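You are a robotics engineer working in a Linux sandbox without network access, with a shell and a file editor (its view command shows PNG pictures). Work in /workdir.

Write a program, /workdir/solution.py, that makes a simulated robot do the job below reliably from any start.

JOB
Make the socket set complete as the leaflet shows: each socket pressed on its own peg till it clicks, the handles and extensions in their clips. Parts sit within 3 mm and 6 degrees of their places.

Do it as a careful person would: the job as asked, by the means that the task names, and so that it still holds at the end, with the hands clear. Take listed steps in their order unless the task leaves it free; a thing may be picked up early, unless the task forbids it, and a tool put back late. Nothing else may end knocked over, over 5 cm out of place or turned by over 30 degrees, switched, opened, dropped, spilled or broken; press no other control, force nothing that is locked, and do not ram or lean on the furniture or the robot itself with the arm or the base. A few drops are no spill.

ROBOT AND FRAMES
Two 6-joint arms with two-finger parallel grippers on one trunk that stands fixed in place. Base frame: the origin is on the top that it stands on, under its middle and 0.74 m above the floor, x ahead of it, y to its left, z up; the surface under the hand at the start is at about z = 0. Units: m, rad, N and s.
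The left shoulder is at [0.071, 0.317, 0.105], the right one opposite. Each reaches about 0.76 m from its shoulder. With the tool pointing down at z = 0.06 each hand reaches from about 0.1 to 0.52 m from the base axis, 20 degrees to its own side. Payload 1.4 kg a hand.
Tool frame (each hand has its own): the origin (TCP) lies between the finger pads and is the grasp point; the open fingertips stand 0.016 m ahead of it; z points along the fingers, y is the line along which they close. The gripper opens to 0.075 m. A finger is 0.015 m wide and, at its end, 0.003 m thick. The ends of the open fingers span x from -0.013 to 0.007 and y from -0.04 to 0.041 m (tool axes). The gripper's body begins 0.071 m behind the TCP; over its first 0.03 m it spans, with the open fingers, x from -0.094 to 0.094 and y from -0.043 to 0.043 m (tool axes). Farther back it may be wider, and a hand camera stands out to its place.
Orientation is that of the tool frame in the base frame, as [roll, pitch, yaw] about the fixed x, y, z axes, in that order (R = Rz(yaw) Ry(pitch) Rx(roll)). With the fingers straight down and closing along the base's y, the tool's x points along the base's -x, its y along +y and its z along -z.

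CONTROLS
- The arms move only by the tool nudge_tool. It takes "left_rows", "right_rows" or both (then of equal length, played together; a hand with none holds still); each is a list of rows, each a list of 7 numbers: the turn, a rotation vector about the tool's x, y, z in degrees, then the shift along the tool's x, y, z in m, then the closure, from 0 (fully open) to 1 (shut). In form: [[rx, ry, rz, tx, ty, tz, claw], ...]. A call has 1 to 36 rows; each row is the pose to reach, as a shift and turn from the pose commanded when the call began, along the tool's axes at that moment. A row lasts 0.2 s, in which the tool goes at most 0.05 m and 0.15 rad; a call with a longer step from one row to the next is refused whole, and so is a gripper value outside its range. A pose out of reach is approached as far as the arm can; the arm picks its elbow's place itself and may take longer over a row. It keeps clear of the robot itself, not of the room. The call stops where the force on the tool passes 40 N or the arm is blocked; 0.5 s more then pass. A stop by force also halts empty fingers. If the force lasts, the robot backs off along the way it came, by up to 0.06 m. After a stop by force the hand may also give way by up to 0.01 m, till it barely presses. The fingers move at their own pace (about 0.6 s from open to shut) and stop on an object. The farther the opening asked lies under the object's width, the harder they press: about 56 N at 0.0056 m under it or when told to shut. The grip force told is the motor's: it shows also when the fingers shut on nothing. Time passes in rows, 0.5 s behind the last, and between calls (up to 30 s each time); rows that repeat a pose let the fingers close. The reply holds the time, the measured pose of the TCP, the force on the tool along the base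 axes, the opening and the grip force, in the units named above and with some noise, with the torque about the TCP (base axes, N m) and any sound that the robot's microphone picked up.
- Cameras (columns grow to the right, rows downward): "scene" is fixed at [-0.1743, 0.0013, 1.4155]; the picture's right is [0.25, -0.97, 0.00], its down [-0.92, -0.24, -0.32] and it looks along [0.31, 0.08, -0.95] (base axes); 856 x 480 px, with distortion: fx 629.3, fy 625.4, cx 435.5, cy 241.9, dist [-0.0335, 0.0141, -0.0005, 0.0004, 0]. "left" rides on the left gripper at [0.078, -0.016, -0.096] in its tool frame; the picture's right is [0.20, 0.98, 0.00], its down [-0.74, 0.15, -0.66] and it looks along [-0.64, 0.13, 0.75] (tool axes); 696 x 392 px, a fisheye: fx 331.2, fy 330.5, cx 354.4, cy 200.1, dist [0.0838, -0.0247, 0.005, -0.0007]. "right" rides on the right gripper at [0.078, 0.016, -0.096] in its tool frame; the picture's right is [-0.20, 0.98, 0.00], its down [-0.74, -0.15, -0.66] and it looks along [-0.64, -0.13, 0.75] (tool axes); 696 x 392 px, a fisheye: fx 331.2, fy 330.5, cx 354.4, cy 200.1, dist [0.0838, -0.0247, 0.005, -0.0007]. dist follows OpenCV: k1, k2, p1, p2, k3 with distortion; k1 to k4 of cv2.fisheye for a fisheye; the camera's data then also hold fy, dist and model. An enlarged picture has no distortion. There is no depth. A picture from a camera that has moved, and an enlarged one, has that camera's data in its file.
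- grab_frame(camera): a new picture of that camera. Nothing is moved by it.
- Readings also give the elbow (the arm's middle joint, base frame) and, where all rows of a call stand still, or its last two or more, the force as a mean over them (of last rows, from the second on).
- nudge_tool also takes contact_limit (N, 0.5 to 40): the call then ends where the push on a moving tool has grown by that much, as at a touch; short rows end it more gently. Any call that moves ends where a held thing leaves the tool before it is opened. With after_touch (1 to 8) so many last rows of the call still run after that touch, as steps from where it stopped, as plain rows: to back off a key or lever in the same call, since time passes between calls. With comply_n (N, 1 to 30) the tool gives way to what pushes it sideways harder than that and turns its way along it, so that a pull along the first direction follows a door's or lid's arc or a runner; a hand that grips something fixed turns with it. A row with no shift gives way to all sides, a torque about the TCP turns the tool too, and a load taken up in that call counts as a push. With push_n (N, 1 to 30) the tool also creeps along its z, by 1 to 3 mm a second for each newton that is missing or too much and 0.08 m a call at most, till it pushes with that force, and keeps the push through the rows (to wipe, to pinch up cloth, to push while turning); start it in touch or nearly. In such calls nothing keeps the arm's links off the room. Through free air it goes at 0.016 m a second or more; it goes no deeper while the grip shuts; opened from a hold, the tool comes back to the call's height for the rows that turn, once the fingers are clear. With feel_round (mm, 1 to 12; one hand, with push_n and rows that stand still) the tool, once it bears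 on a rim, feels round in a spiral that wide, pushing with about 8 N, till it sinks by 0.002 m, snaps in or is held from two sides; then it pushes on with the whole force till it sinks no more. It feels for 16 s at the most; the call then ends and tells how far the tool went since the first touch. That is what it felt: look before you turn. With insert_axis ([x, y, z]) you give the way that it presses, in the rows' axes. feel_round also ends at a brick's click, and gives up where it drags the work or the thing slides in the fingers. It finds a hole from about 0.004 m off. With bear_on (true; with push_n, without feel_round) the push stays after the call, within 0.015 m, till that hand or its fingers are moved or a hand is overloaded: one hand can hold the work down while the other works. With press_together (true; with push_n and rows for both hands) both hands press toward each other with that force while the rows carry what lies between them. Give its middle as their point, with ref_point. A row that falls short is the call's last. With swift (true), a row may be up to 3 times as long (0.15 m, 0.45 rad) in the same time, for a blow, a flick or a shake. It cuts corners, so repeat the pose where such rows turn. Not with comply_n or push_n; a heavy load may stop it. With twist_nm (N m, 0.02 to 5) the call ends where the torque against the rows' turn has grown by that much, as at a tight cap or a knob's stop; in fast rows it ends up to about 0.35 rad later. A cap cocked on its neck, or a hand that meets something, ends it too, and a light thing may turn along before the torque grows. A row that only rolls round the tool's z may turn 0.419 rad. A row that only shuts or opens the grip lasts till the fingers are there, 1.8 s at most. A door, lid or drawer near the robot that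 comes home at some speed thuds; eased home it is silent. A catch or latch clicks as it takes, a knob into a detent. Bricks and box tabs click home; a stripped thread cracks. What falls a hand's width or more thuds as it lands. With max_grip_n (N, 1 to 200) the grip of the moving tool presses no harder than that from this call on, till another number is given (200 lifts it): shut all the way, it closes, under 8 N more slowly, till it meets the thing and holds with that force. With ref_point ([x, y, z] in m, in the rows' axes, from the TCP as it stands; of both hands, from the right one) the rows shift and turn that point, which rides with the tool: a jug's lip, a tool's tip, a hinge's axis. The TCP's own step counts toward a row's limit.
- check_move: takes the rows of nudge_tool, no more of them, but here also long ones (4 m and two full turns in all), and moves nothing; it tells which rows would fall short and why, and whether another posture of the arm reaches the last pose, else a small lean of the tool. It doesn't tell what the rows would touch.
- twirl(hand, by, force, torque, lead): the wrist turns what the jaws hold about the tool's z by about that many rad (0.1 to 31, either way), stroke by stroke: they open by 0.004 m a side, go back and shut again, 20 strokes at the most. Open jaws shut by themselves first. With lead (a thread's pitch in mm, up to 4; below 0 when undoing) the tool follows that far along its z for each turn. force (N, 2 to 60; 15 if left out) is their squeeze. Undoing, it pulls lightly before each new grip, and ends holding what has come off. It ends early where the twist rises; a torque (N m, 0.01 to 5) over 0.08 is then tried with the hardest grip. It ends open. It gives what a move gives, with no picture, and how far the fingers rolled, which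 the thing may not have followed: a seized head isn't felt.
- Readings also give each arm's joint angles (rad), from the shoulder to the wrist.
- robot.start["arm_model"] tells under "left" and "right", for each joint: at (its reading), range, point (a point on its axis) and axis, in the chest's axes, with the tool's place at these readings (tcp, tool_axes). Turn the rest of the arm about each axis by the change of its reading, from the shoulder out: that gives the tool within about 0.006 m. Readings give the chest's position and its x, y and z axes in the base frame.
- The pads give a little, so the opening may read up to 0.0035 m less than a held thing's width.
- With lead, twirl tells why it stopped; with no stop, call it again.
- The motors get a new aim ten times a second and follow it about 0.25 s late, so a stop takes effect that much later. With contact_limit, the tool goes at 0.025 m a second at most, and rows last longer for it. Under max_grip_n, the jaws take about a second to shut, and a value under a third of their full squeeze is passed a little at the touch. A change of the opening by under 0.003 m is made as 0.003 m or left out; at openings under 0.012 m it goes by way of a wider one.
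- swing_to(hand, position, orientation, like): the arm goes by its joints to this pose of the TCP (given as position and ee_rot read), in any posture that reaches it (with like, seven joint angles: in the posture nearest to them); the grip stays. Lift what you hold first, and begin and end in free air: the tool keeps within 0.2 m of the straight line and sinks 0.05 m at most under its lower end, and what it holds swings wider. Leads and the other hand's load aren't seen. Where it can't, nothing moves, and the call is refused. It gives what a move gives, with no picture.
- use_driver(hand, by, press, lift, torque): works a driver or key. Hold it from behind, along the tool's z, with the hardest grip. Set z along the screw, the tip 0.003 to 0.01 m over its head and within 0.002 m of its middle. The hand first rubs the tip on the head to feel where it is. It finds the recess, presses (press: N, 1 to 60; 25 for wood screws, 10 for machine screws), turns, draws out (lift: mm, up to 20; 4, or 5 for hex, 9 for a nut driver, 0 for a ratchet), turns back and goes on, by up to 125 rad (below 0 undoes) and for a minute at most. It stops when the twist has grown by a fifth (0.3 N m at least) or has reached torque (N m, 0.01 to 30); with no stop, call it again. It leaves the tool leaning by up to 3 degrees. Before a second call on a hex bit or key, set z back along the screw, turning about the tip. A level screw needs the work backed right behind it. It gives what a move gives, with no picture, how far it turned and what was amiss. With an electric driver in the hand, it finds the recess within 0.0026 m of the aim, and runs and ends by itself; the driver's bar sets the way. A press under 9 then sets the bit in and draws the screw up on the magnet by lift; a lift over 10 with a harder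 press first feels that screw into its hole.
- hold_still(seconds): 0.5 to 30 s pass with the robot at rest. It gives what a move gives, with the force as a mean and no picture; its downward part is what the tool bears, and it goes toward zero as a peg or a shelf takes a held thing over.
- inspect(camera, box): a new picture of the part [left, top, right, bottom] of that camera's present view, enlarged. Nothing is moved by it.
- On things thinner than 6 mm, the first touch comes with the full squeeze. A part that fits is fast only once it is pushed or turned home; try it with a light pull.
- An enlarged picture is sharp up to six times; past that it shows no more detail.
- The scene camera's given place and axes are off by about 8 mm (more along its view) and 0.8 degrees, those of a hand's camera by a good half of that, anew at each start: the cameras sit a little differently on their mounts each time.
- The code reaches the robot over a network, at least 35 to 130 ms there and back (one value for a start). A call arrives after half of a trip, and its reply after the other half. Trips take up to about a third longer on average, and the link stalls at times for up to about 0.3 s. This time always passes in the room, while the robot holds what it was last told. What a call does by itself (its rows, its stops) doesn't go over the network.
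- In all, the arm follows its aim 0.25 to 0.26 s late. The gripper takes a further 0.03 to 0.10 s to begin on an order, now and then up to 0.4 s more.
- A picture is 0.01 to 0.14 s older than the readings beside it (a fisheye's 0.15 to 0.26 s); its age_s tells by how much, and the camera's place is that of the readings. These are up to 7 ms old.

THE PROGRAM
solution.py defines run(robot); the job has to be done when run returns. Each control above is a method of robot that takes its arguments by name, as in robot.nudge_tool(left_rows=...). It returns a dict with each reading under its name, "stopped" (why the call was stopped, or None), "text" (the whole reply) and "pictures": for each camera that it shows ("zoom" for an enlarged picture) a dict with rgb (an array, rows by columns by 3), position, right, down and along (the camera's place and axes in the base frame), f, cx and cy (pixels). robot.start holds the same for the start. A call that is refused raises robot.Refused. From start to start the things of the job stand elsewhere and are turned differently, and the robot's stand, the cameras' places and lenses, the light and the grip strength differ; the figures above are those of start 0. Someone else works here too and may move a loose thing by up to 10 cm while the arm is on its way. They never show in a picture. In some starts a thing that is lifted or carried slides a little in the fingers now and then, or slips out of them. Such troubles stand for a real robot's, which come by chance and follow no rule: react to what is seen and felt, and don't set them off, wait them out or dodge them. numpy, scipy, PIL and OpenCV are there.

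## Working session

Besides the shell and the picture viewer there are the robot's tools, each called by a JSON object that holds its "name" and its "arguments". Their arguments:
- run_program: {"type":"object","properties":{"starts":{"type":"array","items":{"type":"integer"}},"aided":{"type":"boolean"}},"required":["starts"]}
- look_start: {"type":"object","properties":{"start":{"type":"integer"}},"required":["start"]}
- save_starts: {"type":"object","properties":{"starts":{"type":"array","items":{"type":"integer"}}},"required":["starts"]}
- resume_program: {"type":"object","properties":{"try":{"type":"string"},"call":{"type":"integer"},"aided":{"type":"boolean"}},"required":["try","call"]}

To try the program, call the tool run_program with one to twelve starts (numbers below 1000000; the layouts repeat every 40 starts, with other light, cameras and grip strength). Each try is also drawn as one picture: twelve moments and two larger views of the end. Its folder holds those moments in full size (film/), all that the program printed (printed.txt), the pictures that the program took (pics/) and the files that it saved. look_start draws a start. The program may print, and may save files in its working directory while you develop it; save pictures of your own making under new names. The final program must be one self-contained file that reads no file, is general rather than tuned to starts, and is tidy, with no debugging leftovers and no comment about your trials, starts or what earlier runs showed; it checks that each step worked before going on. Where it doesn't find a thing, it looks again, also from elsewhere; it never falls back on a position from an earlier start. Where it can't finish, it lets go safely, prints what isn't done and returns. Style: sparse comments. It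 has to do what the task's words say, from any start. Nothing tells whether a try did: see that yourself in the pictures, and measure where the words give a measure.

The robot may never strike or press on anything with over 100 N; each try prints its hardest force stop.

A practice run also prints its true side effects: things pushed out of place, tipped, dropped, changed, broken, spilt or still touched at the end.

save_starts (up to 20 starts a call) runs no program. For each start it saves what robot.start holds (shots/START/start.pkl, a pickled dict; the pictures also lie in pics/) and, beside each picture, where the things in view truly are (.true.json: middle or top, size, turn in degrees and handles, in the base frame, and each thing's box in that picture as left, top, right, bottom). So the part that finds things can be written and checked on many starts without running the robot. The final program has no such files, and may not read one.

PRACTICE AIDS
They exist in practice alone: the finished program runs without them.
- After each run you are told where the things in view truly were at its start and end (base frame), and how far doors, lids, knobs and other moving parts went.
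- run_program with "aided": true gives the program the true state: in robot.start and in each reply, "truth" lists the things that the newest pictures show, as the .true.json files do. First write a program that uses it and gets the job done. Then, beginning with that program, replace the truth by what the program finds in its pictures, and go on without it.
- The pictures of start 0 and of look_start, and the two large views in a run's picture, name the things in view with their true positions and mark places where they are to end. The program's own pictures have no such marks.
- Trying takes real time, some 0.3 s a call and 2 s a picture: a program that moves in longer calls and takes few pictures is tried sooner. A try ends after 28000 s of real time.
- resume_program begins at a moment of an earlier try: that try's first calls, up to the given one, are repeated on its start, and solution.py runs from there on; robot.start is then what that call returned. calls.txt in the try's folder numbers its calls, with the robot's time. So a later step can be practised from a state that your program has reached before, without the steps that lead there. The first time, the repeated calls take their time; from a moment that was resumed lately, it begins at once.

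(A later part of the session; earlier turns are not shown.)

View /workdir/tmp/a.png

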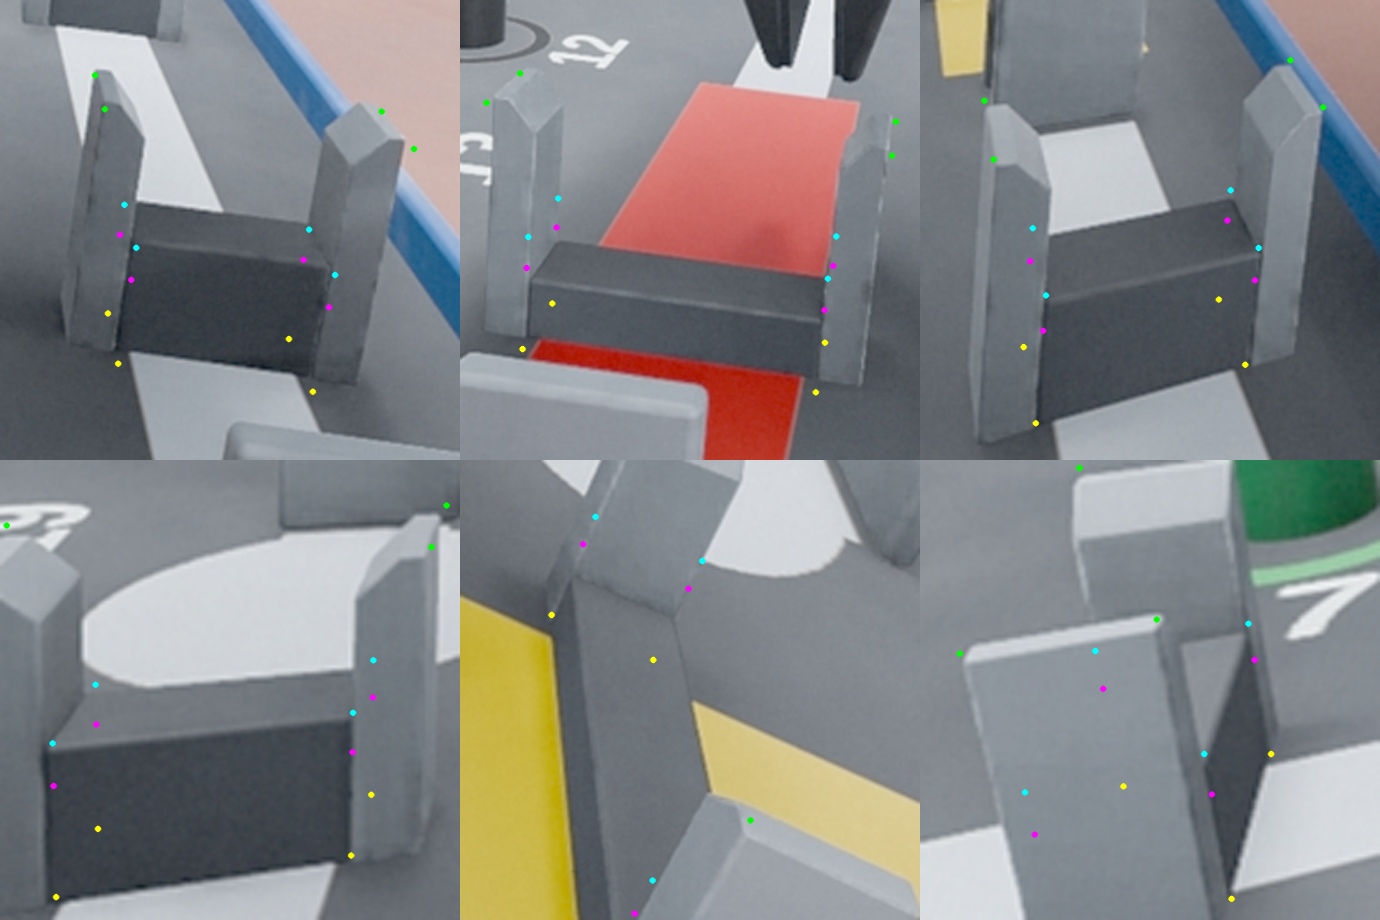

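```bash
cd /workdir && wc -l src/*.py dev/*.py && cat src/a_geom.py src/b_model.py
```

```text
   112 src/a_geom.py
   119 src/b_model.py
   239 src/c_vision.py
   195 src/d_parts.py
   218 src/e_arm.py
   238 src/f_world.py
   117 src/g_plan.py
   151 src/h_look.py
   117 src/i_job.py
    46 dev/base.py
    25 dev/cam.py
    22 dev/data.py
    57 dev/dbg.py
    15 dev/exp1.py
    28 dev/exp2.py
    28 dev/exp3.py
    18 dev/exp4.py
    41 dev/exp5.py
    11 dev/exp6.py
    23 dev/exp7.py
    26 dev/kin.py
    17 dev/logs.py
    41 dev/mock.py
    13 dev/run_survey.py
    87 dev/track.py
    19 dev/x1.py
    16 dev/x2.py
    19 dev/x3.py
    33 dev/x4.py
  2091 total
"""Completes the socket set with both arms, guided by the hand cameras.

Poses are 4x4 matrices. Each arm is calibrated against the printed holder, so that both work in the holder's world.
"""
from dataclasses import dataclass
from functools import cache

import cv2
import numpy as np
from scipy.optimize import least_squares
from scipy.spatial.transform import Rotation

MM = 1e-3
DEG = np.pi / 180
X, Y, Z = np.eye(3)
inv = np.linalg.inv
norm = np.linalg.norm


class Trouble(Exception):
    """A step did not work; the part in hand, if any, is still to be dealt with."""


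# ---------------------------------------------------------------- poses and kinematics

def shift(p):
    p = np.asarray(p, float)
    T = np.zeros(p.shape[:-1] + (4, 4)) + np.eye(4)
    T[..., :3, 3] = p
    return T


def turn(v):
    v = np.asarray(v, float)
    T = shift(0 * v)
    T[..., :3, :3] = Rotation.from_rotvec(v.reshape(-1, 3)).as_matrix().reshape(v.shape + (3,))
    return T


def about(axis, angle):
    return turn(np.multiply.outer(angle, axis))


def untwist(v):
    return shift(v[..., :3]) @ turn(v[..., 3:])


def twist(T):
    v = Rotation.from_matrix(T[..., :3, :3].reshape(-1, 3, 3)).as_rotvec()
    return np.concatenate([T[..., :3, 3], v.reshape(T.shape[:-2] + (3,))], -1)


def apply(T, points):
    return np.asarray(points, float) @ T[..., :3, :3].swapaxes(-1, -2) + T[..., None, :3, 3]


def at(T, point):
    return T[..., :3, :3] @ np.asarray(point, float) + T[..., :3, 3]


def unit(v):
    return v / (norm(v, axis=-1, keepdims=True) + 1e-12)


def grid(*axes):
    return np.stack(np.meshgrid(*axes, indexing='ij'), -1).reshape(-1, len(axes))


def downward(p, yaw, tilt):
    """Tool pose at p with the fingers down, tilted towards the heading yaw."""
    return shift(p) @ about(Z, yaw) @ about(Y, np.pi - tilt)


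LINKS = np.array([[0, 0, 0], [0.02, 0, 0], [0, 0, 0.264], [-0.06, 0, 0.245], [0, 0, 0.074], [0, 0, 0]])
AXES = (Z, Y, Y, Y, X, Z)
WRIST_TO_TCP = np.array([0.044, 0, 0.1663])
LOWEST = np.array([-2.583, -1.536, 0.035, -1.536, -1.536, -2.059])
HIGHEST = np.array([2.583, 2.059, 3.054, 1.536, 1.536, 2.059])


def joint_frames(q):
    frames = [np.eye(4)]
    for j in range(6):
        frames.append(frames[-1] @ shift(LINKS[j]) @ about(AXES[j], q[..., j]))
    return frames[1:] + [frames[-1] @ shift(WRIST_TO_TCP)]


def forward(q):
    return joint_frames(q)[-1]


def inverse(T):
    """Joint angles for tool poses in the arm's own frame; NaN where out of reach."""
    wrist = at(T, -WRIST_TO_TCP)
    q1 = np.arctan2(wrist[..., 1], wrist[..., 0])
    M = about(Z, -q1) @ T
    pitch = np.arctan2(M[..., 0, 2], M[..., 2, 2]) % (2 * np.pi)
    x = norm(wrist[..., :2], axis=-1) - LINKS[1, 0] - LINKS[4, 2] * np.sin(pitch)
    z = wrist[..., 2] - LINKS[4, 2] * np.cos(pitch)
    upper, fore = norm(LINKS[2:4], axis=1)
    cosine = (x * x + z * z - upper ** 2 - fore ** 2) / (2 * upper * fore)
    bend = np.arccos(np.where(abs(cosine) < 0.98, cosine, np.nan))
    q2 = np.arctan2(x, z) - np.arctan2(fore * np.sin(bend), upper + fore * np.cos(bend))
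    q3 = bend + np.arctan2(-LINKS[3, 0], LINKS[3, 2])
    q5 = -np.arcsin(np.clip(M[..., 1, 2], -1, 1))
    return np.stack([q1, q2, q3, pitch - q2 - q3, q5, np.arctan2(M[..., 1, 0], M[..., 1, 1])], -1)


def joint_room(q):
    return np.nan_to_num(np.minimum(q - LOWEST, HIGHEST - q).min(-1), nan=-1.0)


# ---------------------------------------------------------------- the set

COLOURS = dict(red=(190, 45, 40), orange=(215, 120, 40), yellow=(210, 180, 60), green=(55, 140, 70),
               teal=(55, 160, 155), blue=(45, 90, 175), purple=(115, 70, 155), pink=(205, 130, 155),
               brown=(115, 72, 45), white=(205, 208, 205), black=(28, 28, 28), grey=(115, 122, 128),
               plate=(62, 65, 66), steel=(165, 172, 178), rim=(35, 65, 115), table=(135, 95, 85))
# How the parts' surfaces look, from deep shade to full light.
SHADES = dict(red=[(42, 2, 1), (115, 8, 3), (205, 55, 45)], orange=[(72, 32, 1), (160, 72, 3), (220, 120, 40)],
              yellow=[(62, 46, 1), (155, 120, 4), (210, 180, 65)], green=[(8, 42, 17), (20, 100, 40), (55, 145, 70)],
              teal=[(10, 42, 42), (24, 100, 100), (55, 165, 160)], blue=[(4, 20, 48), (10, 48, 112), (45, 92, 180)],
              purple=[(32, 15, 36), (68, 34, 78), (115, 70, 155)], pink=[(88, 45, 58), (160, 86, 112), (210, 135, 160)],
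              brown=[(30, 13, 3), (72, 33, 9), (100, 55, 22)], white=[(96, 91, 88), (150, 146, 142), (225, 225, 222)],
              grey=[(42, 42, 44), (70, 71, 75), (108, 113, 118)], black=[(2, 2, 2), (19, 13, 12), (40, 39, 39)],
              steel=[(92, 94, 98), (150, 155, 160), (255, 255, 255)],
              metal=[(14, 15, 16), (60, 65, 70), (140, 145, 150), (255, 255, 255)],
              red_grip=[(55, 3, 2), (150, 15, 10), (205, 60, 52), (180, 72, 64), (135, 42, 37), (105, 22, 21)],
              yellow_grip=[(80, 60, 2), (165, 130, 5), (218, 182, 65), (200, 175, 110), (150, 122, 48)])
HOLDER_HALF = np.array([185, 112]) * MM
PLATE = 12 * MM
RIM_TOP, RIM_WIDTH = 16 * MM, 3.7 * MM
PEG_RADIUS = 6 * MM
PEG_TOP = 25 * MM
TALLEST = 80 * MM
LEAFLET_SIZE = np.array([0.42, 0.297])
LEAFLET_LEAN = 60 * DEG
LYING = about(Y, np.pi / 2) @ about(Z, np.pi)


@dataclass(eq=False)
class Part:
    """A solid of revolution about its own z axis, as (from, to, radius, colour) sections."""
    name: str
    sections: list
    home: np.ndarray
    pose: np.ndarray = None
    seated: bool = False
    fallen: bool = False
    last_seen: np.ndarray = None

    @property
    def length(self):
        return self.sections[-1][1]

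    @property
    def radius(self):
        return max(section[2] for section in self.sections)

    @property
    def weights(self):
        return np.array([(z1 - z0) * np.pi * r * r * (1.5e4 if 'grip' in str(colour) else 5e4) for z0, z1, r, colour in self.sections])

    @property
    def weight(self):
        return self.weights.sum()

    @property
    def balance(self):
        return np.average([(z0 + z1) / 2 for z0, z1, *_ in self.sections], weights=self.weights)

    def radius_at(self, z):
        return next(r for _, z1, r, _ in self.sections if z <= z1)

    @property
    def middle(self):
        return at(self.pose, Z * self.length / 2)

    def lose(self, fallen=False):
        self.last_seen, self.pose, self.seated = self.middle, None, False
        self.fallen |= fallen


class Socket(Part):
    def __init__(self, colour, size, u, v, deep=False):
        height = 66 if deep else 42 if size >= 24 else 38
        top = 0.665 * size + 1
        foot = min(max(top, 11), 15)
        body = 'black' if deep else 'steel'
        sections = [(0, 20, foot, body), (20, height - 14, top, body),
                    (height - 14, height - 2.8, top + 0.12, colour), (height - 2.8, height, top, body)]
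        super().__init__(f'{"deep " if deep else ""}{colour} socket', [(a * MM, b * MM, r * MM, c) for a, b, r, c in sections],
                         shift([u * MM, v * MM, PLATE]))
        self.colour, self.deep, self.top_radius = colour, deep, top * MM
        self.rest, self.key = np.eye(4), self.sections[2]
        self.datum, self.clearance = 0.0, 17 * MM
        self.mounts = [(self.home[:3, 3], np.array([PEG_RADIUS, PEG_TOP - PLATE]))]


class Tool(Part):
    """Borders are where its leading colour ends, as (direction, corners of the profile)."""

    def __init__(self, name, sections, home, pitch, clips, grips, borders):
        super().__init__(name, [(a * MM, b * MM, r * MM, c) for a, b, r, c in sections], shift(np.r_[home, 28] * MM) @ LYING)
        self.clips, self.grips = np.array(clips) * MM, np.array(grips) * MM
        self.borders = [(way, np.array(corners) * MM) for way, corners in borders]
        self.datum, self.clearance = self.clips.mean(), 16 * MM
        self.key = self.sections[self.sections[0][3] == 'steel']
        self.rest = shift(Z * self.sections[0][2]) @ about(Y, pitch * DEG) @ LYING
        self.mounts = [(at(self.home, Z * z) - Z * 5 * MM, np.array([4 * MM, self.radius_at(z) + 4.7 * MM, 12 * MM])) for z in self.clips]
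        self.mounts += [(at(self.home, Z * z) - Z * 8 * MM, np.array([1.5, 8, 8]) * MM) for z in (-3.3 * MM, self.length + 3.3 * MM)]


def make_parts():
    """All parts in the leaflet's order, with their homes in the holder's frame."""
    back_row = zip(('red', 'orange', 'yellow', 'green', 'teal', 'blue', 'purple', 'pink'),
                   (32, 30, 27, 24, 22, 19, 17, 15), (-150.6, -96.75, -46.15, 0.45, 43.7, 83.7, 120.3, 154.4))
    front_row = zip(('brown', 'white', 'black', 'grey', 'red', 'yellow', 'green', 'blue'),
                    (14, 13, 12, 10, 21, 19, 17, 13), (np.arange(8) - 3.5) * 43.33)
    return ([Socket(colour, size, u, 78) for colour, size, u in back_row]
            + [Socket(colour, size, u, 14, deep=u > 0) for colour, size, u in front_row]
            + [Tool('ratchet handle', [(0, 98, 12.7, 'red_grip'), (98, 194, 7.5, 'steel'), (194, 230, 18, None)],
                    (-170.3, -38), 0.7, (30, 170), (122,), [(1, [(93, 11.8), (98.3, 8)])]),
               Tool('short extension', [(0, 20, 11, 'steel'), (20, 76, 8, 'steel'), (76, 90, 6.4, 'steel')],
                    (78.9, -38), 3.0, (27.5, 61), (42, 44, 46), [(-1, [(0, 10.5)]), (1, [(90, 6.4)])]),
               Tool('spinner handle', [(0, 80, 13, 'yellow_grip'), (80, 146, 8, 'steel'), (146, 160, 6.4, 'steel')],
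                    (7.8, -84), 2.3, (25, 124.5), (62,), [(1, [(73, 13), (80.3, 8)])]),
               Tool('long extension', [(0, 20, 11, 'steel'), (20, 146, 8, 'steel'), (146, 160, 6.4, 'steel')],
                    (-168.2, -84), 1.7, (35, 125), (64, 94), [(-1, [(0, 10.5)]), (1, [(160, 6.4)])])])
```

```bash
cd /workdir && cat src/c_vision.py src/d_parts.py
```

```text
# ---------------------------------------------------------------- pictures and edge fitting

def camera_pose(picture):
    T = shift(picture['position'])
    u, _, v = np.linalg.svd(np.array([picture['right'], picture['down'], picture['along']]).T)
    T[:3, :3] = u @ v
    return T


class View:
    """A picture together with the pose of its camera."""

    def __init__(self, picture):
        self.lens = {key: picture[key] for key in ('f', 'fy', 'cx', 'cy', 'model', 'dist') if key in picture}
        self.rgb = picture['rgb']
        self.size = np.array(self.rgb.shape[1::-1])
        self.read_pose = camera_pose(picture)
        self.pose = self.read_pose
        self.gain = np.ones(3, np.float32)

    @property
    def eye(self):
        return self.pose[:3, 3]

    def image_of(self, local):
        x, y, z = np.moveaxis(local, -1, 0)
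        k = self.lens.get('dist')
        if self.lens.get('model') == 'fisheye':
            r = np.hypot(x, y) + 1e-12
            t = np.minimum(np.arctan2(r, z), 1.5)
            gain = t * (1 + t ** 2 * (k[0] + t ** 2 * (k[1] + t ** 2 * (k[2] + t ** 2 * k[3])))) / r
            a, b = x * gain, y * gain
        else:
            a, b = x / np.maximum(z, 1e-6), y / np.maximum(z, 1e-6)
            if k is not None:
                r2 = np.minimum(a * a + b * b, 3.0)
                gain = 1 + r2 * (k[0] + r2 * (k[1] + r2 * k[4]))
                a, b = (a * gain + 2 * k[2] * a * b + k[3] * (r2 + 2 * a * a),
                        b * gain + 2 * k[3] * a * b + k[2] * (r2 + 2 * b * b))
        lens = self.lens
        return np.stack([lens['f'] * a + lens['cx'], lens.get('fy', lens['f']) * b + lens['cy']], -1)

    def project(self, points):
        return self.image_of((points - self.eye) @ self.pose[:3, :3])

    def inside(self, pixels, border=3):
        return ((pixels > border) & (pixels < self.size - 1 - border)).all(-1)

    def smooth(self, sigma):
        return cv2.GaussianBlur(self.rgb * self.gain, (0, 0), sigma)


def sample(image, pixels):
    """Bilinear lookup for a two-dimensional array of pixel positions."""
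    pixels = np.clip(pixels, -1e4, 1e4).astype(np.float32)
    return cv2.remap(image, pixels[..., 0], pixels[..., 1], cv2.INTER_LINEAR, borderMode=cv2.BORDER_REPLICATE)


def match_edges(view, image, covered, T, edges, reach):
    """Searches across each model edge for the change in colour that the edges' judge likes best."""
    points, along, outward, judge = edges
    pixels = view.project(apply(T, points))
    tangent = view.project(apply(T, points + 1e-4 * along)) - pixels
    normal = unit(tangent[:, ::-1] * [1, -1])
    normal *= np.sign((normal * (view.project(apply(T, points + 1e-4 * outward)) - pixels)).sum(1))[:, None]
    offsets = np.arange(-reach - 1, reach + 1.01, 0.5)
    strength, score = judge(sample(image, pixels[:, None] + normal[:, None] * offsets[:, None]))
    offsets = offsets[1:-1]
    k = np.argmax((score * np.exp(-0.5 * (offsets / reach) ** 2))[:, 1:-1], 1) + 1
    i = np.arange(len(k))
    before, peak, after = strength[i, k - 1], strength[i, k], strength[i, k + 1]
    found = offsets[k] + 0.5 * np.clip(0.5 * (before - after) / np.minimum(before - 2 * peak + after, -1e-6), -1, 1)
    x, y = np.clip(pixels + 0.5, 0, view.size - 1).astype(int).T
    visible = view.inside(pixels) & ~covered[y, x]
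    ok = (score[i, k] > 1) & visible
    return points[ok], (pixels + normal * found[:, None])[ok], normal[ok], int(visible.sum())


@dataclass
class Fit:
    pose: np.ndarray
    information: np.ndarray
    inliers: int
    share: float


def fit_edges(view, edges_at, start, frame, spread, reaches, covered, blur=0.8):
    """Fits a rigid pose to the picture. The prior's spread is a twist in the given frame."""
    image = view.smooth(blur)
    local, v = inv(frame) @ start, np.zeros(6)
    nudges = np.vstack([np.zeros(6), 1e-5 * np.eye(6)])
    for reach in reaches:
        T = frame @ untwist(v) @ local
        points, targets, normals, tried = match_edges(view, image, covered, T, edges_at(T), reach)
        for _ in range(5):
            misses = ((targets - view.project(apply(frame @ untwist(v + nudges) @ local, points))) * normals).sum(-1)
            J = (misses[0] - misses[1:]).T / 1e-5
            weight = 0.25 / (1 + (misses[0] / (0.25 * reach)) ** 2) / max(1, reach / 4) ** 2
            information = J.T @ (J * weight[:, None])
            v += np.linalg.solve(information + np.diag(spread ** -2), J.T @ (weight * misses[0]) - v / spread ** 2)
    inliers = int((abs(misses[0]) < 0.5 * reaches[-1]).sum())
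    return Fit(frame @ untwist(v) @ local, information, inliers, inliers / max(tried, 1))


# ---------------------------------------------------------------- the holder

PRINTED_BARS = [(-170.4, -72.5, -38, 25, 'red'), (-72.5, 24, -38, 14.6, 'steel'), (78.9, 168.9, -38, 14.6, 'steel'),
                (-168.2, -8.2, -84, 14.6, 'steel'), (7.7, 88.3, -84, 25, 'yellow'), (88.3, 167.9, -84, 14.6, 'steel')]
PRINTED_DISC = (41.8, -38, 18.2)


def holder_edges(parts, eye):
    """Edges of the holder's rim and of the rings and outlines printed on it, for an eye in the holder's frame."""
    pieces = []

    def add(points, outward, inner, outer='plate', height=PLATE):
        outward = np.broadcast_to(np.pad(np.atleast_2d(outward), ((0, 0), (0, 1))), (len(points), 3))
        step = np.subtract(COLOURS[outer], COLOURS[inner])
        pieces.append((np.c_[points * MM, np.full(len(points), height)], np.cross(Z, outward), outward,
                       np.tile(step, (len(points), 1))))

    def compass(angles):
        return np.c_[np.cos(angles), np.sin(angles)]

    for part in parts:
        if isinstance(part, Socket):
            radius = max(part.top_radius / MM, 11) + 0.7
            n = compass(np.linspace(0, 2 * np.pi, int(2.5 * radius), endpoint=False))
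            for side in (-1, 1):
                add(part.home[:2, 3] / MM + n * (radius + 1.5 * side), n * side, part.colour)
    for u0, u1, v, width, colour in PRINTED_BARS:
        u = np.arange(u0 + 2, u1 - 1, 3.0)
        for side in (-1, 1):
            add(grid(u, [v + side * width / 2]), [0, side], colour)
        if colour != 'steel':
            add(grid([u1], v + np.arange(-6, 7, 2.0)), [1, 0], colour, 'steel')
    n = compass(np.r_[0:151:8, 210:360:8] * DEG)
    add(PRINTED_DISC[:2] + n * PRINTED_DISC[2], n, 'steel')
    for n in np.array([[1, 0], [-1, 0], [0, 1], [0, -1]]):
        half, span = abs(n) @ HOLDER_HALF, abs(n[::-1]) @ HOLDER_HALF - 0.008
        line = np.outer(np.arange(-span, span, 0.004), n[::-1])
        add((line + n * half) / MM, n, 'rim', 'table', 0 if eye[:2] @ n > half else RIM_TOP)
        half -= RIM_WIDTH
        add((line + n * half) / MM, -n, 'rim', 'plate', RIM_TOP if eye[:2] @ n > half else PLATE)
    *geometry, steps = [np.concatenate(column) for column in zip(*pieces)]

    def judge(profile):
        change = profile[:, 2:] - profile[:, :-2]
        aligned = (change * unit(steps)[:, None]).sum(2)
        likely = np.clip((aligned / (norm(change, axis=2) + 1e-6) - 0.7) / 0.2, 0, 1)
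        return aligned, aligned * likely / np.maximum(3, 0.08 * norm(steps, axis=1))[:, None]

    return *geometry, judge


def holder_print(parts, u, v):
    image = np.tile(np.float32(COLOURS['plate']), u.shape + (1,))
    for part in parts:
        if isinstance(part, Socket):
            r = np.hypot(u - part.home[0, 3], v - part.home[1, 3])
            ring = abs(r - max(part.top_radius, 11 * MM) - 0.7 * MM) < 1.5 * MM
            image[ring | (r < PEG_RADIUS)] = COLOURS[part.colour]
    u, v = u / MM, v / MM
    for u0, u1, middle, width, colour in PRINTED_BARS:
        image[(u > u0) & (u < u1) & (abs(v - middle) < width / 2)] = COLOURS[colour]
    image[np.hypot(u - PRINTED_DISC[0], v - PRINTED_DISC[1]) < PRINTED_DISC[2]] = COLOURS['steel']
    image[(abs(u) > 182) | (abs(v) > 109)] = COLOURS['rim']
    return image


def contrast(image):
    detail = cv2.GaussianBlur(image, (0, 0), 1.2) - cv2.GaussianBlur(image, (0, 0), 4.8)
    detail = detail @ np.float32([[0.5, 0.8, 0.5], [0.5, -0.8, 0.5], [0.5, 0, -1]])
    return detail / (norm(detail, axis=2, keepdims=True) + 15)


def search_holder(view, parts, guess, span, yaw_span):
    """Best match of the holder's print near a guessed pose, as (score, pose)."""
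    cell = 2 * MM
    half = np.round(HOLDER_HALF / cell).astype(int)
    margin = int(span / cell)
    fine = np.meshgrid(*[(np.arange(-2 * h, 2 * h) + 0.5) * cell / 2 for h in half])
    pattern = contrast(cv2.resize(holder_print(parts, *fine), None, fx=0.5, fy=0.5, interpolation=cv2.INTER_AREA))
    u, v = np.meshgrid(*[(np.arange(-h - margin, h + margin) + 0.5) * cell for h in half])
    plane = np.stack([u, v, 0 * u + PLATE], -1)
    image = view.smooth(1.0)
    best = (-1.0, guess)
    for yaw in np.arange(-yaw_span, yaw_span + 0.01, 2.5 * DEG):
        T = guess @ about(Z, yaw)
        pixels = view.project(apply(T, plane))
        seen = contrast(sample(image, pixels)) * view.inside(pixels)[..., None]
        _, score, _, place = cv2.minMaxLoc(cv2.matchTemplate(seen, pattern, cv2.TM_CCORR))
        score /= (pattern ** 2).sum()
        if score > best[0]:
            best = (score, T @ shift(np.r_[(np.array(place) - margin) * cell, 0]))
    return best


def search_leaflet(views, holder):
    """Pose of the leaflet's lower edge, where pale paper meets the reddish table."""
    maps = []
    for view in views:
        image = view.smooth(1.0)
        reddish = np.clip(((image[..., 0] - image[..., 2]) / (image.sum(2) + 20) - 0.04) / 0.06, 0, 1)
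        maps.append((np.clip((image.min(2) - 60) / 50, 0, 1) * (1 - reddish), reddish))
    half = LEAFLET_SIZE[0] / 2
    across, upward = np.linspace(-half, half, 20), np.linspace(0.01, 0.12, 8)

    def outline(grow):
        sides = apply(about(X, LEAFLET_LEAN), grid([-half - grow, half + grow], upward, [0]))
        return np.vstack([grid(across, [-grow], [0]), sides]) + Z * 4 * MM

    best = holder @ shift(Y * (HOLDER_HALF[1] + 0.06))
    for step, count in ((0.016, 8), (0.006, 3), (0.002, 3)):
        k = np.arange(-count, count + 1)
        moves = grid(k * step, k * step * 0.6, [0], [0], [0], k * step * 3)
        poses = best @ untwist(moves)
        inner, outer = apply(poses, outline(-0.7 * step)), apply(poses, outline(0.7 * step))
        score = 0
        for view, (paper, table) in zip(views, maps):
            a, b = view.project(inner), view.project(outer)
            score += (sample(paper, a) * sample(table, b) * (view.inside(a) & view.inside(b))).sum(1)
        best = poses[score.argmax()]
    return best


def white_balance(views, holder):
    """Gains that give the holder's pale bars their known colour."""
    bars = np.vstack([grid(np.arange(u0 + 4, u1 - 3, 4.0) * MM, [v * MM], [PLATE])
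                      for u0, u1, v, _, colour in PRINTED_BARS if colour == 'steel'])
    seen = []
    for view in views:
        pixels = view.project(apply(holder, bars))
        seen.extend(sample(view.smooth(0.8), pixels[None])[0][view.inside(pixels)])
    seen = np.array(seen)
    brightness = seen.sum(1)
    return np.float32([170, 173, 175] / np.median(seen[brightness > 0.8 * np.percentile(brightness, 85)], 0))


# ---------------------------------------------------------------- recognising parts

@cache
def likeness(colour):
    """How well each coded pixel value suits a surface; the last entry is for pixels that the hand covers."""
    cube = grid(*[np.arange(2, 256, 4)] * 3).astype(np.float32)
    shades = np.linspace(SHADES[colour][:-1], SHADES[colour][1:], 10).reshape(-1, 3)
    miss = np.min([norm(cube - shade, axis=1) / (9 + 0.075 * norm(shade)) for shade in shades], 0)
    return np.append(1 / (1 + miss ** 4), np.nan).astype(np.float32)


def colour_codes(image):
    return np.clip(image / 4, 0, 63).astype(np.int32) @ np.int32([64 * 64, 64, 1])


def likeness_at(view, colour, points):
    x, y = np.moveaxis(np.clip(view.project(points) + 0.5, 0, view.size - 1).astype(int), -1, 0)
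    return likeness(colour)[view.codes[y, x]]


def on_side(angles, radius, heights):
    a, z = grid(np.multiply(angles, DEG), heights).T
    return np.c_[radius * np.cos(a), radius * np.sin(a), z]


def features(part, upward):
    """Patches as (colour, points in it, points around it, is an end face), with x towards the eye."""
    found = []
    for k, (z0, z1, r, colour) in enumerate(part.sections):
        if colour is None or z1 - z0 < 9 * MM or (upward and colour == 'steel'):
            continue
        heights = np.linspace(z0 + 3 * MM, z1 - 3 * MM, int((z1 - z0) / 0.016) + 2)
        ends = [z for j, z in ((k - 1, z0 - 4 * MM), (k + 1, z1 + 4 * MM))
                if not 0 <= j < len(part.sections) or part.sections[j][3] not in (colour, None)]
        around = np.vstack([on_side([-90, 90], r + 3.5 * MM, heights), on_side([-30, 0, 30], r, ends)])
        found.append((colour, on_side(np.linspace(-1, 1, 4) * (32 if colour == 'steel' else 50), r, heights), around, False))
    if upward:
        r, z = part.sections[-1 if upward > 0 else 0][2], [part.length * (upward > 0)]
        found.append(('metal', on_side(range(0, 360, 36), 0.9 * r - 0.8 * MM, z),
                      on_side(range(80, 281, 40), r + 3 * MM, z), True))
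    return found


def nearness(view, points):
    return np.clip((0.46 - norm(view.eye - points, axis=-1)) / 0.25, 0, 1)


def agreement(part, poses, views, strict=True):
    """How well the views show the part at each pose, from 0 to 1. If strict, a patch out of sight counts against it."""
    upward = int(round(poses[0, 2, 2] / 1.4))
    patches = features(part, upward)
    middles = at(poses, Z * part.length / 2)
    sums, weights = np.zeros((2, len(patches), len(poses)))
    for view in views:
        weight = nearness(view, middles) * view.inside(view.project(middles), -40)
        k = np.flatnonzero(weight)
        if not len(k):
            continue
        sight = unit(view.eye - middles[k])
        along = (sight * poses[k, :3, 2]).sum(1)
        facing = ((sight + Z)[:, None] @ poses[k, :3, :3])[:, 0]
        frames = poses[k] @ about(Z, np.arctan2(facing[:, 1], facing[:, 0]))
        for j, (colour, within, around, end) in enumerate(patches):
            a, b = (likeness_at(view, colour, apply(frames, points)) for points in (within, around))
            seen = np.isfinite(a).mean(1)
            w = weight[k] * seen ** 2 * np.clip(2 * (abs(along) if end else np.sqrt(1 - along ** 2)) - 0.3, 0, 1)
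            sums[j, k] += w * (np.nansum(a, 1) / (seen * len(within) + 1e-6) - np.nansum(b, 1) / (np.isfinite(b).sum(1) + 1e-6))
            weights[j, k] += w
    shares = np.ones_like(weights) if strict else np.minimum(weights, 0.5) ** 2 + 1e-9
    return np.exp(np.average(np.log(np.maximum(sums / (weights + 0.15), 0.02)), 0, shares))


def stances(part, fallen):
    """Groups of poses in which the part can rest, with its key section over the origin."""
    def spun(T, count):
        return about(Z, np.arange(count) * 2 * np.pi / count) @ shift(-at(T, Z * np.mean(part.key[:2])) * [1, 1, 0]) @ T

    if isinstance(part, Tool):
        return [spun(part.rest, 60)]
    return [spun(part.rest, 1)] + fallen * [spun(shift(Z * part.length) @ about(X, np.pi), 1),
                                            spun(shift(Z * part.radius) @ LYING, 24)]


def presence(colour, centres, radius, views):
    """How much the views show the colour at the near side of upright cylinders."""
    sums, weights = np.zeros((2, len(centres)))
    for view in views:
        weight = nearness(view, centres)
        k = np.flatnonzero(weight)
        value = likeness_at(view, colour, centres[k] + radius * unit((view.eye - centres[k]) * [1, 1, 0]))
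        sums[k] += weight[k] * np.nan_to_num(value)
        weights[k] += weight[k] * np.isfinite(value)
    return sums / (weights + 0.3)


def locate(part, views, spots, fallen=False, count=4):
    """Likely poses of the part on the given spots, as (score, pose) with the best first."""
    z0, z1, radius, colour = part.key
    found = []
    for group in stances(part, fallen):
        centres = spots + at(group[0], Z * (z0 + z1) / 2)
        value = presence(colour, centres, radius * (len(group) == 1), views)
        likely = np.argsort(-value)[:max(1, (value > 0.25).sum())]
        around = centres[likely, None] + on_side(range(0, 360, 60), radius + 0.015, [0])
        value = value[likely] - presence(colour, around.reshape(-1, 3), 0, views).reshape(-1, 6).mean(1)
        likely = likely[np.argsort(-value)[:min(30000 // len(group), 1500)]]
        poses = (shift(spots[likely])[:, None] @ group).reshape(-1, 4, 4)
        scores = agreement(part, poses, views)
        middles = at(poses, Z * part.length / 2)
        for _ in range(count):
            best = scores.argmax()
            if scores[best] < 0.1:
                break
            found.append(polish(part, poses[best], views))
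            scores[(norm(middles - middles[best], axis=1) < 0.022) & (poses[:, :3, 2] @ poses[best, :3, 2] > 0)] = 0
    return sorted(found, key=lambda item: -item[0])


def polish(part, pose, views, strict=True):
    """Slides and turns the part on its surface to where it agrees best, as (score, pose)."""
    for step in (2.5 * MM, 1.2 * MM, 0.6 * MM):
        k = np.arange(-2, 3) * step
        moves = grid(k, k, [0], [0], [0], k[::2] / part.length if abs(pose[2, 2]) < 0.7 else [0])
        pivot = shift(at(pose, Z * part.length / 2))
        poses = pivot @ untwist(moves) @ inv(pivot) @ pose
        scores = agreement(part, poses, views, strict)
        pose = poses[scores.argmax()]
    return scores.max(), pose


def slide_along(part, pose, view):
    """Slides a lying tool along its axis to where its borders show, as (score, pose)."""
    eye = at(inv(pose), view.eye)
    facing = np.arctan2(eye[1], eye[0] + 0.5 * norm(eye[:2])) / DEG
    moves = np.arange(-14, 14, 0.25) * MM
    poses = pose @ shift(np.outer(moves, Z))
    score, total = 0 * moves, 0.1
    for way, corners in part.borders:
        z, r = max(corners, key=lambda c: way * (c[0] - eye[2]) / (norm(eye[:2]) - c[1]))
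        within, beyond = (likeness_at(view, part.key[3], apply(poses, on_side(
            facing + np.linspace(-20, 20, 5), r, z + side * way * np.arange(0.25, 5, 0.25) * MM))) for side in (-1, 1))
        seen = np.isfinite(within + beyond)
        weight = seen[abs(moves) < 5 * MM].mean() ** 2 * unit(eye - Z * z)[0] ** 4
        score += weight * np.nansum(within - beyond, 1) / np.maximum(seen.sum(1), 0.4 * seen.shape[1])
        total += weight
    return score.max() / total, poses[score.argmax()]


def part_edges(part, pose, view):
    """The part's outlines and colour borders as the view shows them, each with the colour just inside it."""
    eye = at(inv(pose), view.eye)
    facing, across = np.arctan2(eye[1], eye[0]) / DEG, np.hypot(eye[0], eye[1])
    pieces = []

    def add(points, along, outward, colour):
        pieces.append((points, *np.broadcast_arrays(along, outward, points)[:2], np.full(len(points), colour, object)))

    for k, (z0, z1, r, colour) in enumerate(part.sections):
        limb = np.arccos(min(r / across, 1)) / DEG
        plain = colour in ('steel', None) or (colour == 'black' and part.key[3] != 'black')
        arc = facing + np.linspace(-0.85, 0.85, 25) * limb
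        if not plain or z1 - z0 > 9 * MM:
            sides = on_side([facing - limb, facing + limb], r, np.linspace(z0 + 2 * MM, z1 - 2 * MM, int((z1 - z0) / 0.002)))
            add(sides, Z, sides * [1, 1, 0], None if plain else colour)
        for z, way in ((z0, -1), (z1, 1)):
            if not plain or (k, way) == (0, -1):
                ring = on_side(arc, r - 0.7 * MM * (z == 0), [z])
                add(ring, np.cross(Z, ring), way * Z, None if plain else colour)
    if eye[2] > part.length and isinstance(part, Socket):
        ring = on_side(facing + np.linspace(105, 255, 30), part.top_radius - 0.9 * MM, [part.length])
        add(ring, np.cross(Z, ring), ring * [1, 1, 0], None)
    points, *rest = [np.concatenate(column) for column in zip(*pieces)]
    rays = points[:, None] + unit(eye - points)[:, None] * np.geomspace(2 * MM, 0.06, 14)[:, None]
    hidden = np.any([(rays[..., 2] > z0) & (rays[..., 2] < z1) & (norm(rays[..., :2], axis=2) < r - 0.5 * MM)
                     for z0, z1, r, _ in part.sections], (0, 2))
    *geometry, colours = [column[~hidden] for column in (points, *rest)]

    def judge(profile):
        strength = norm(profile[:, 2:] - profile[:, :-2], axis=2)
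        codes = np.pad(colour_codes(profile), ((0, 0), (4, 4)), 'edge')
        likely = np.full(strength.shape, 0.6)
        for colour in set(colours) - {None}:
            like = likeness(colour)[codes[colours == colour]]
            likely[colours == colour] = like[:, :-10] * (1 - 0.8 * like[:, 10:])
        return strength, strength * likely / 2

    return *geometry, judge


def fit_part(part, view, start, frame, spread):
    per_mm = view.lens['f'] * MM / norm(view.eye - frame[:3, 3])
    return fit_edges(view, lambda T: part_edges(part, T, view), start, frame, np.array(spread),
                     np.round(np.array([4, 2.5, 1.2, 0.6, 0.5]) * per_mm + 1), view.codes < 0, blur=0.6 + 0.08 * per_mm)
```

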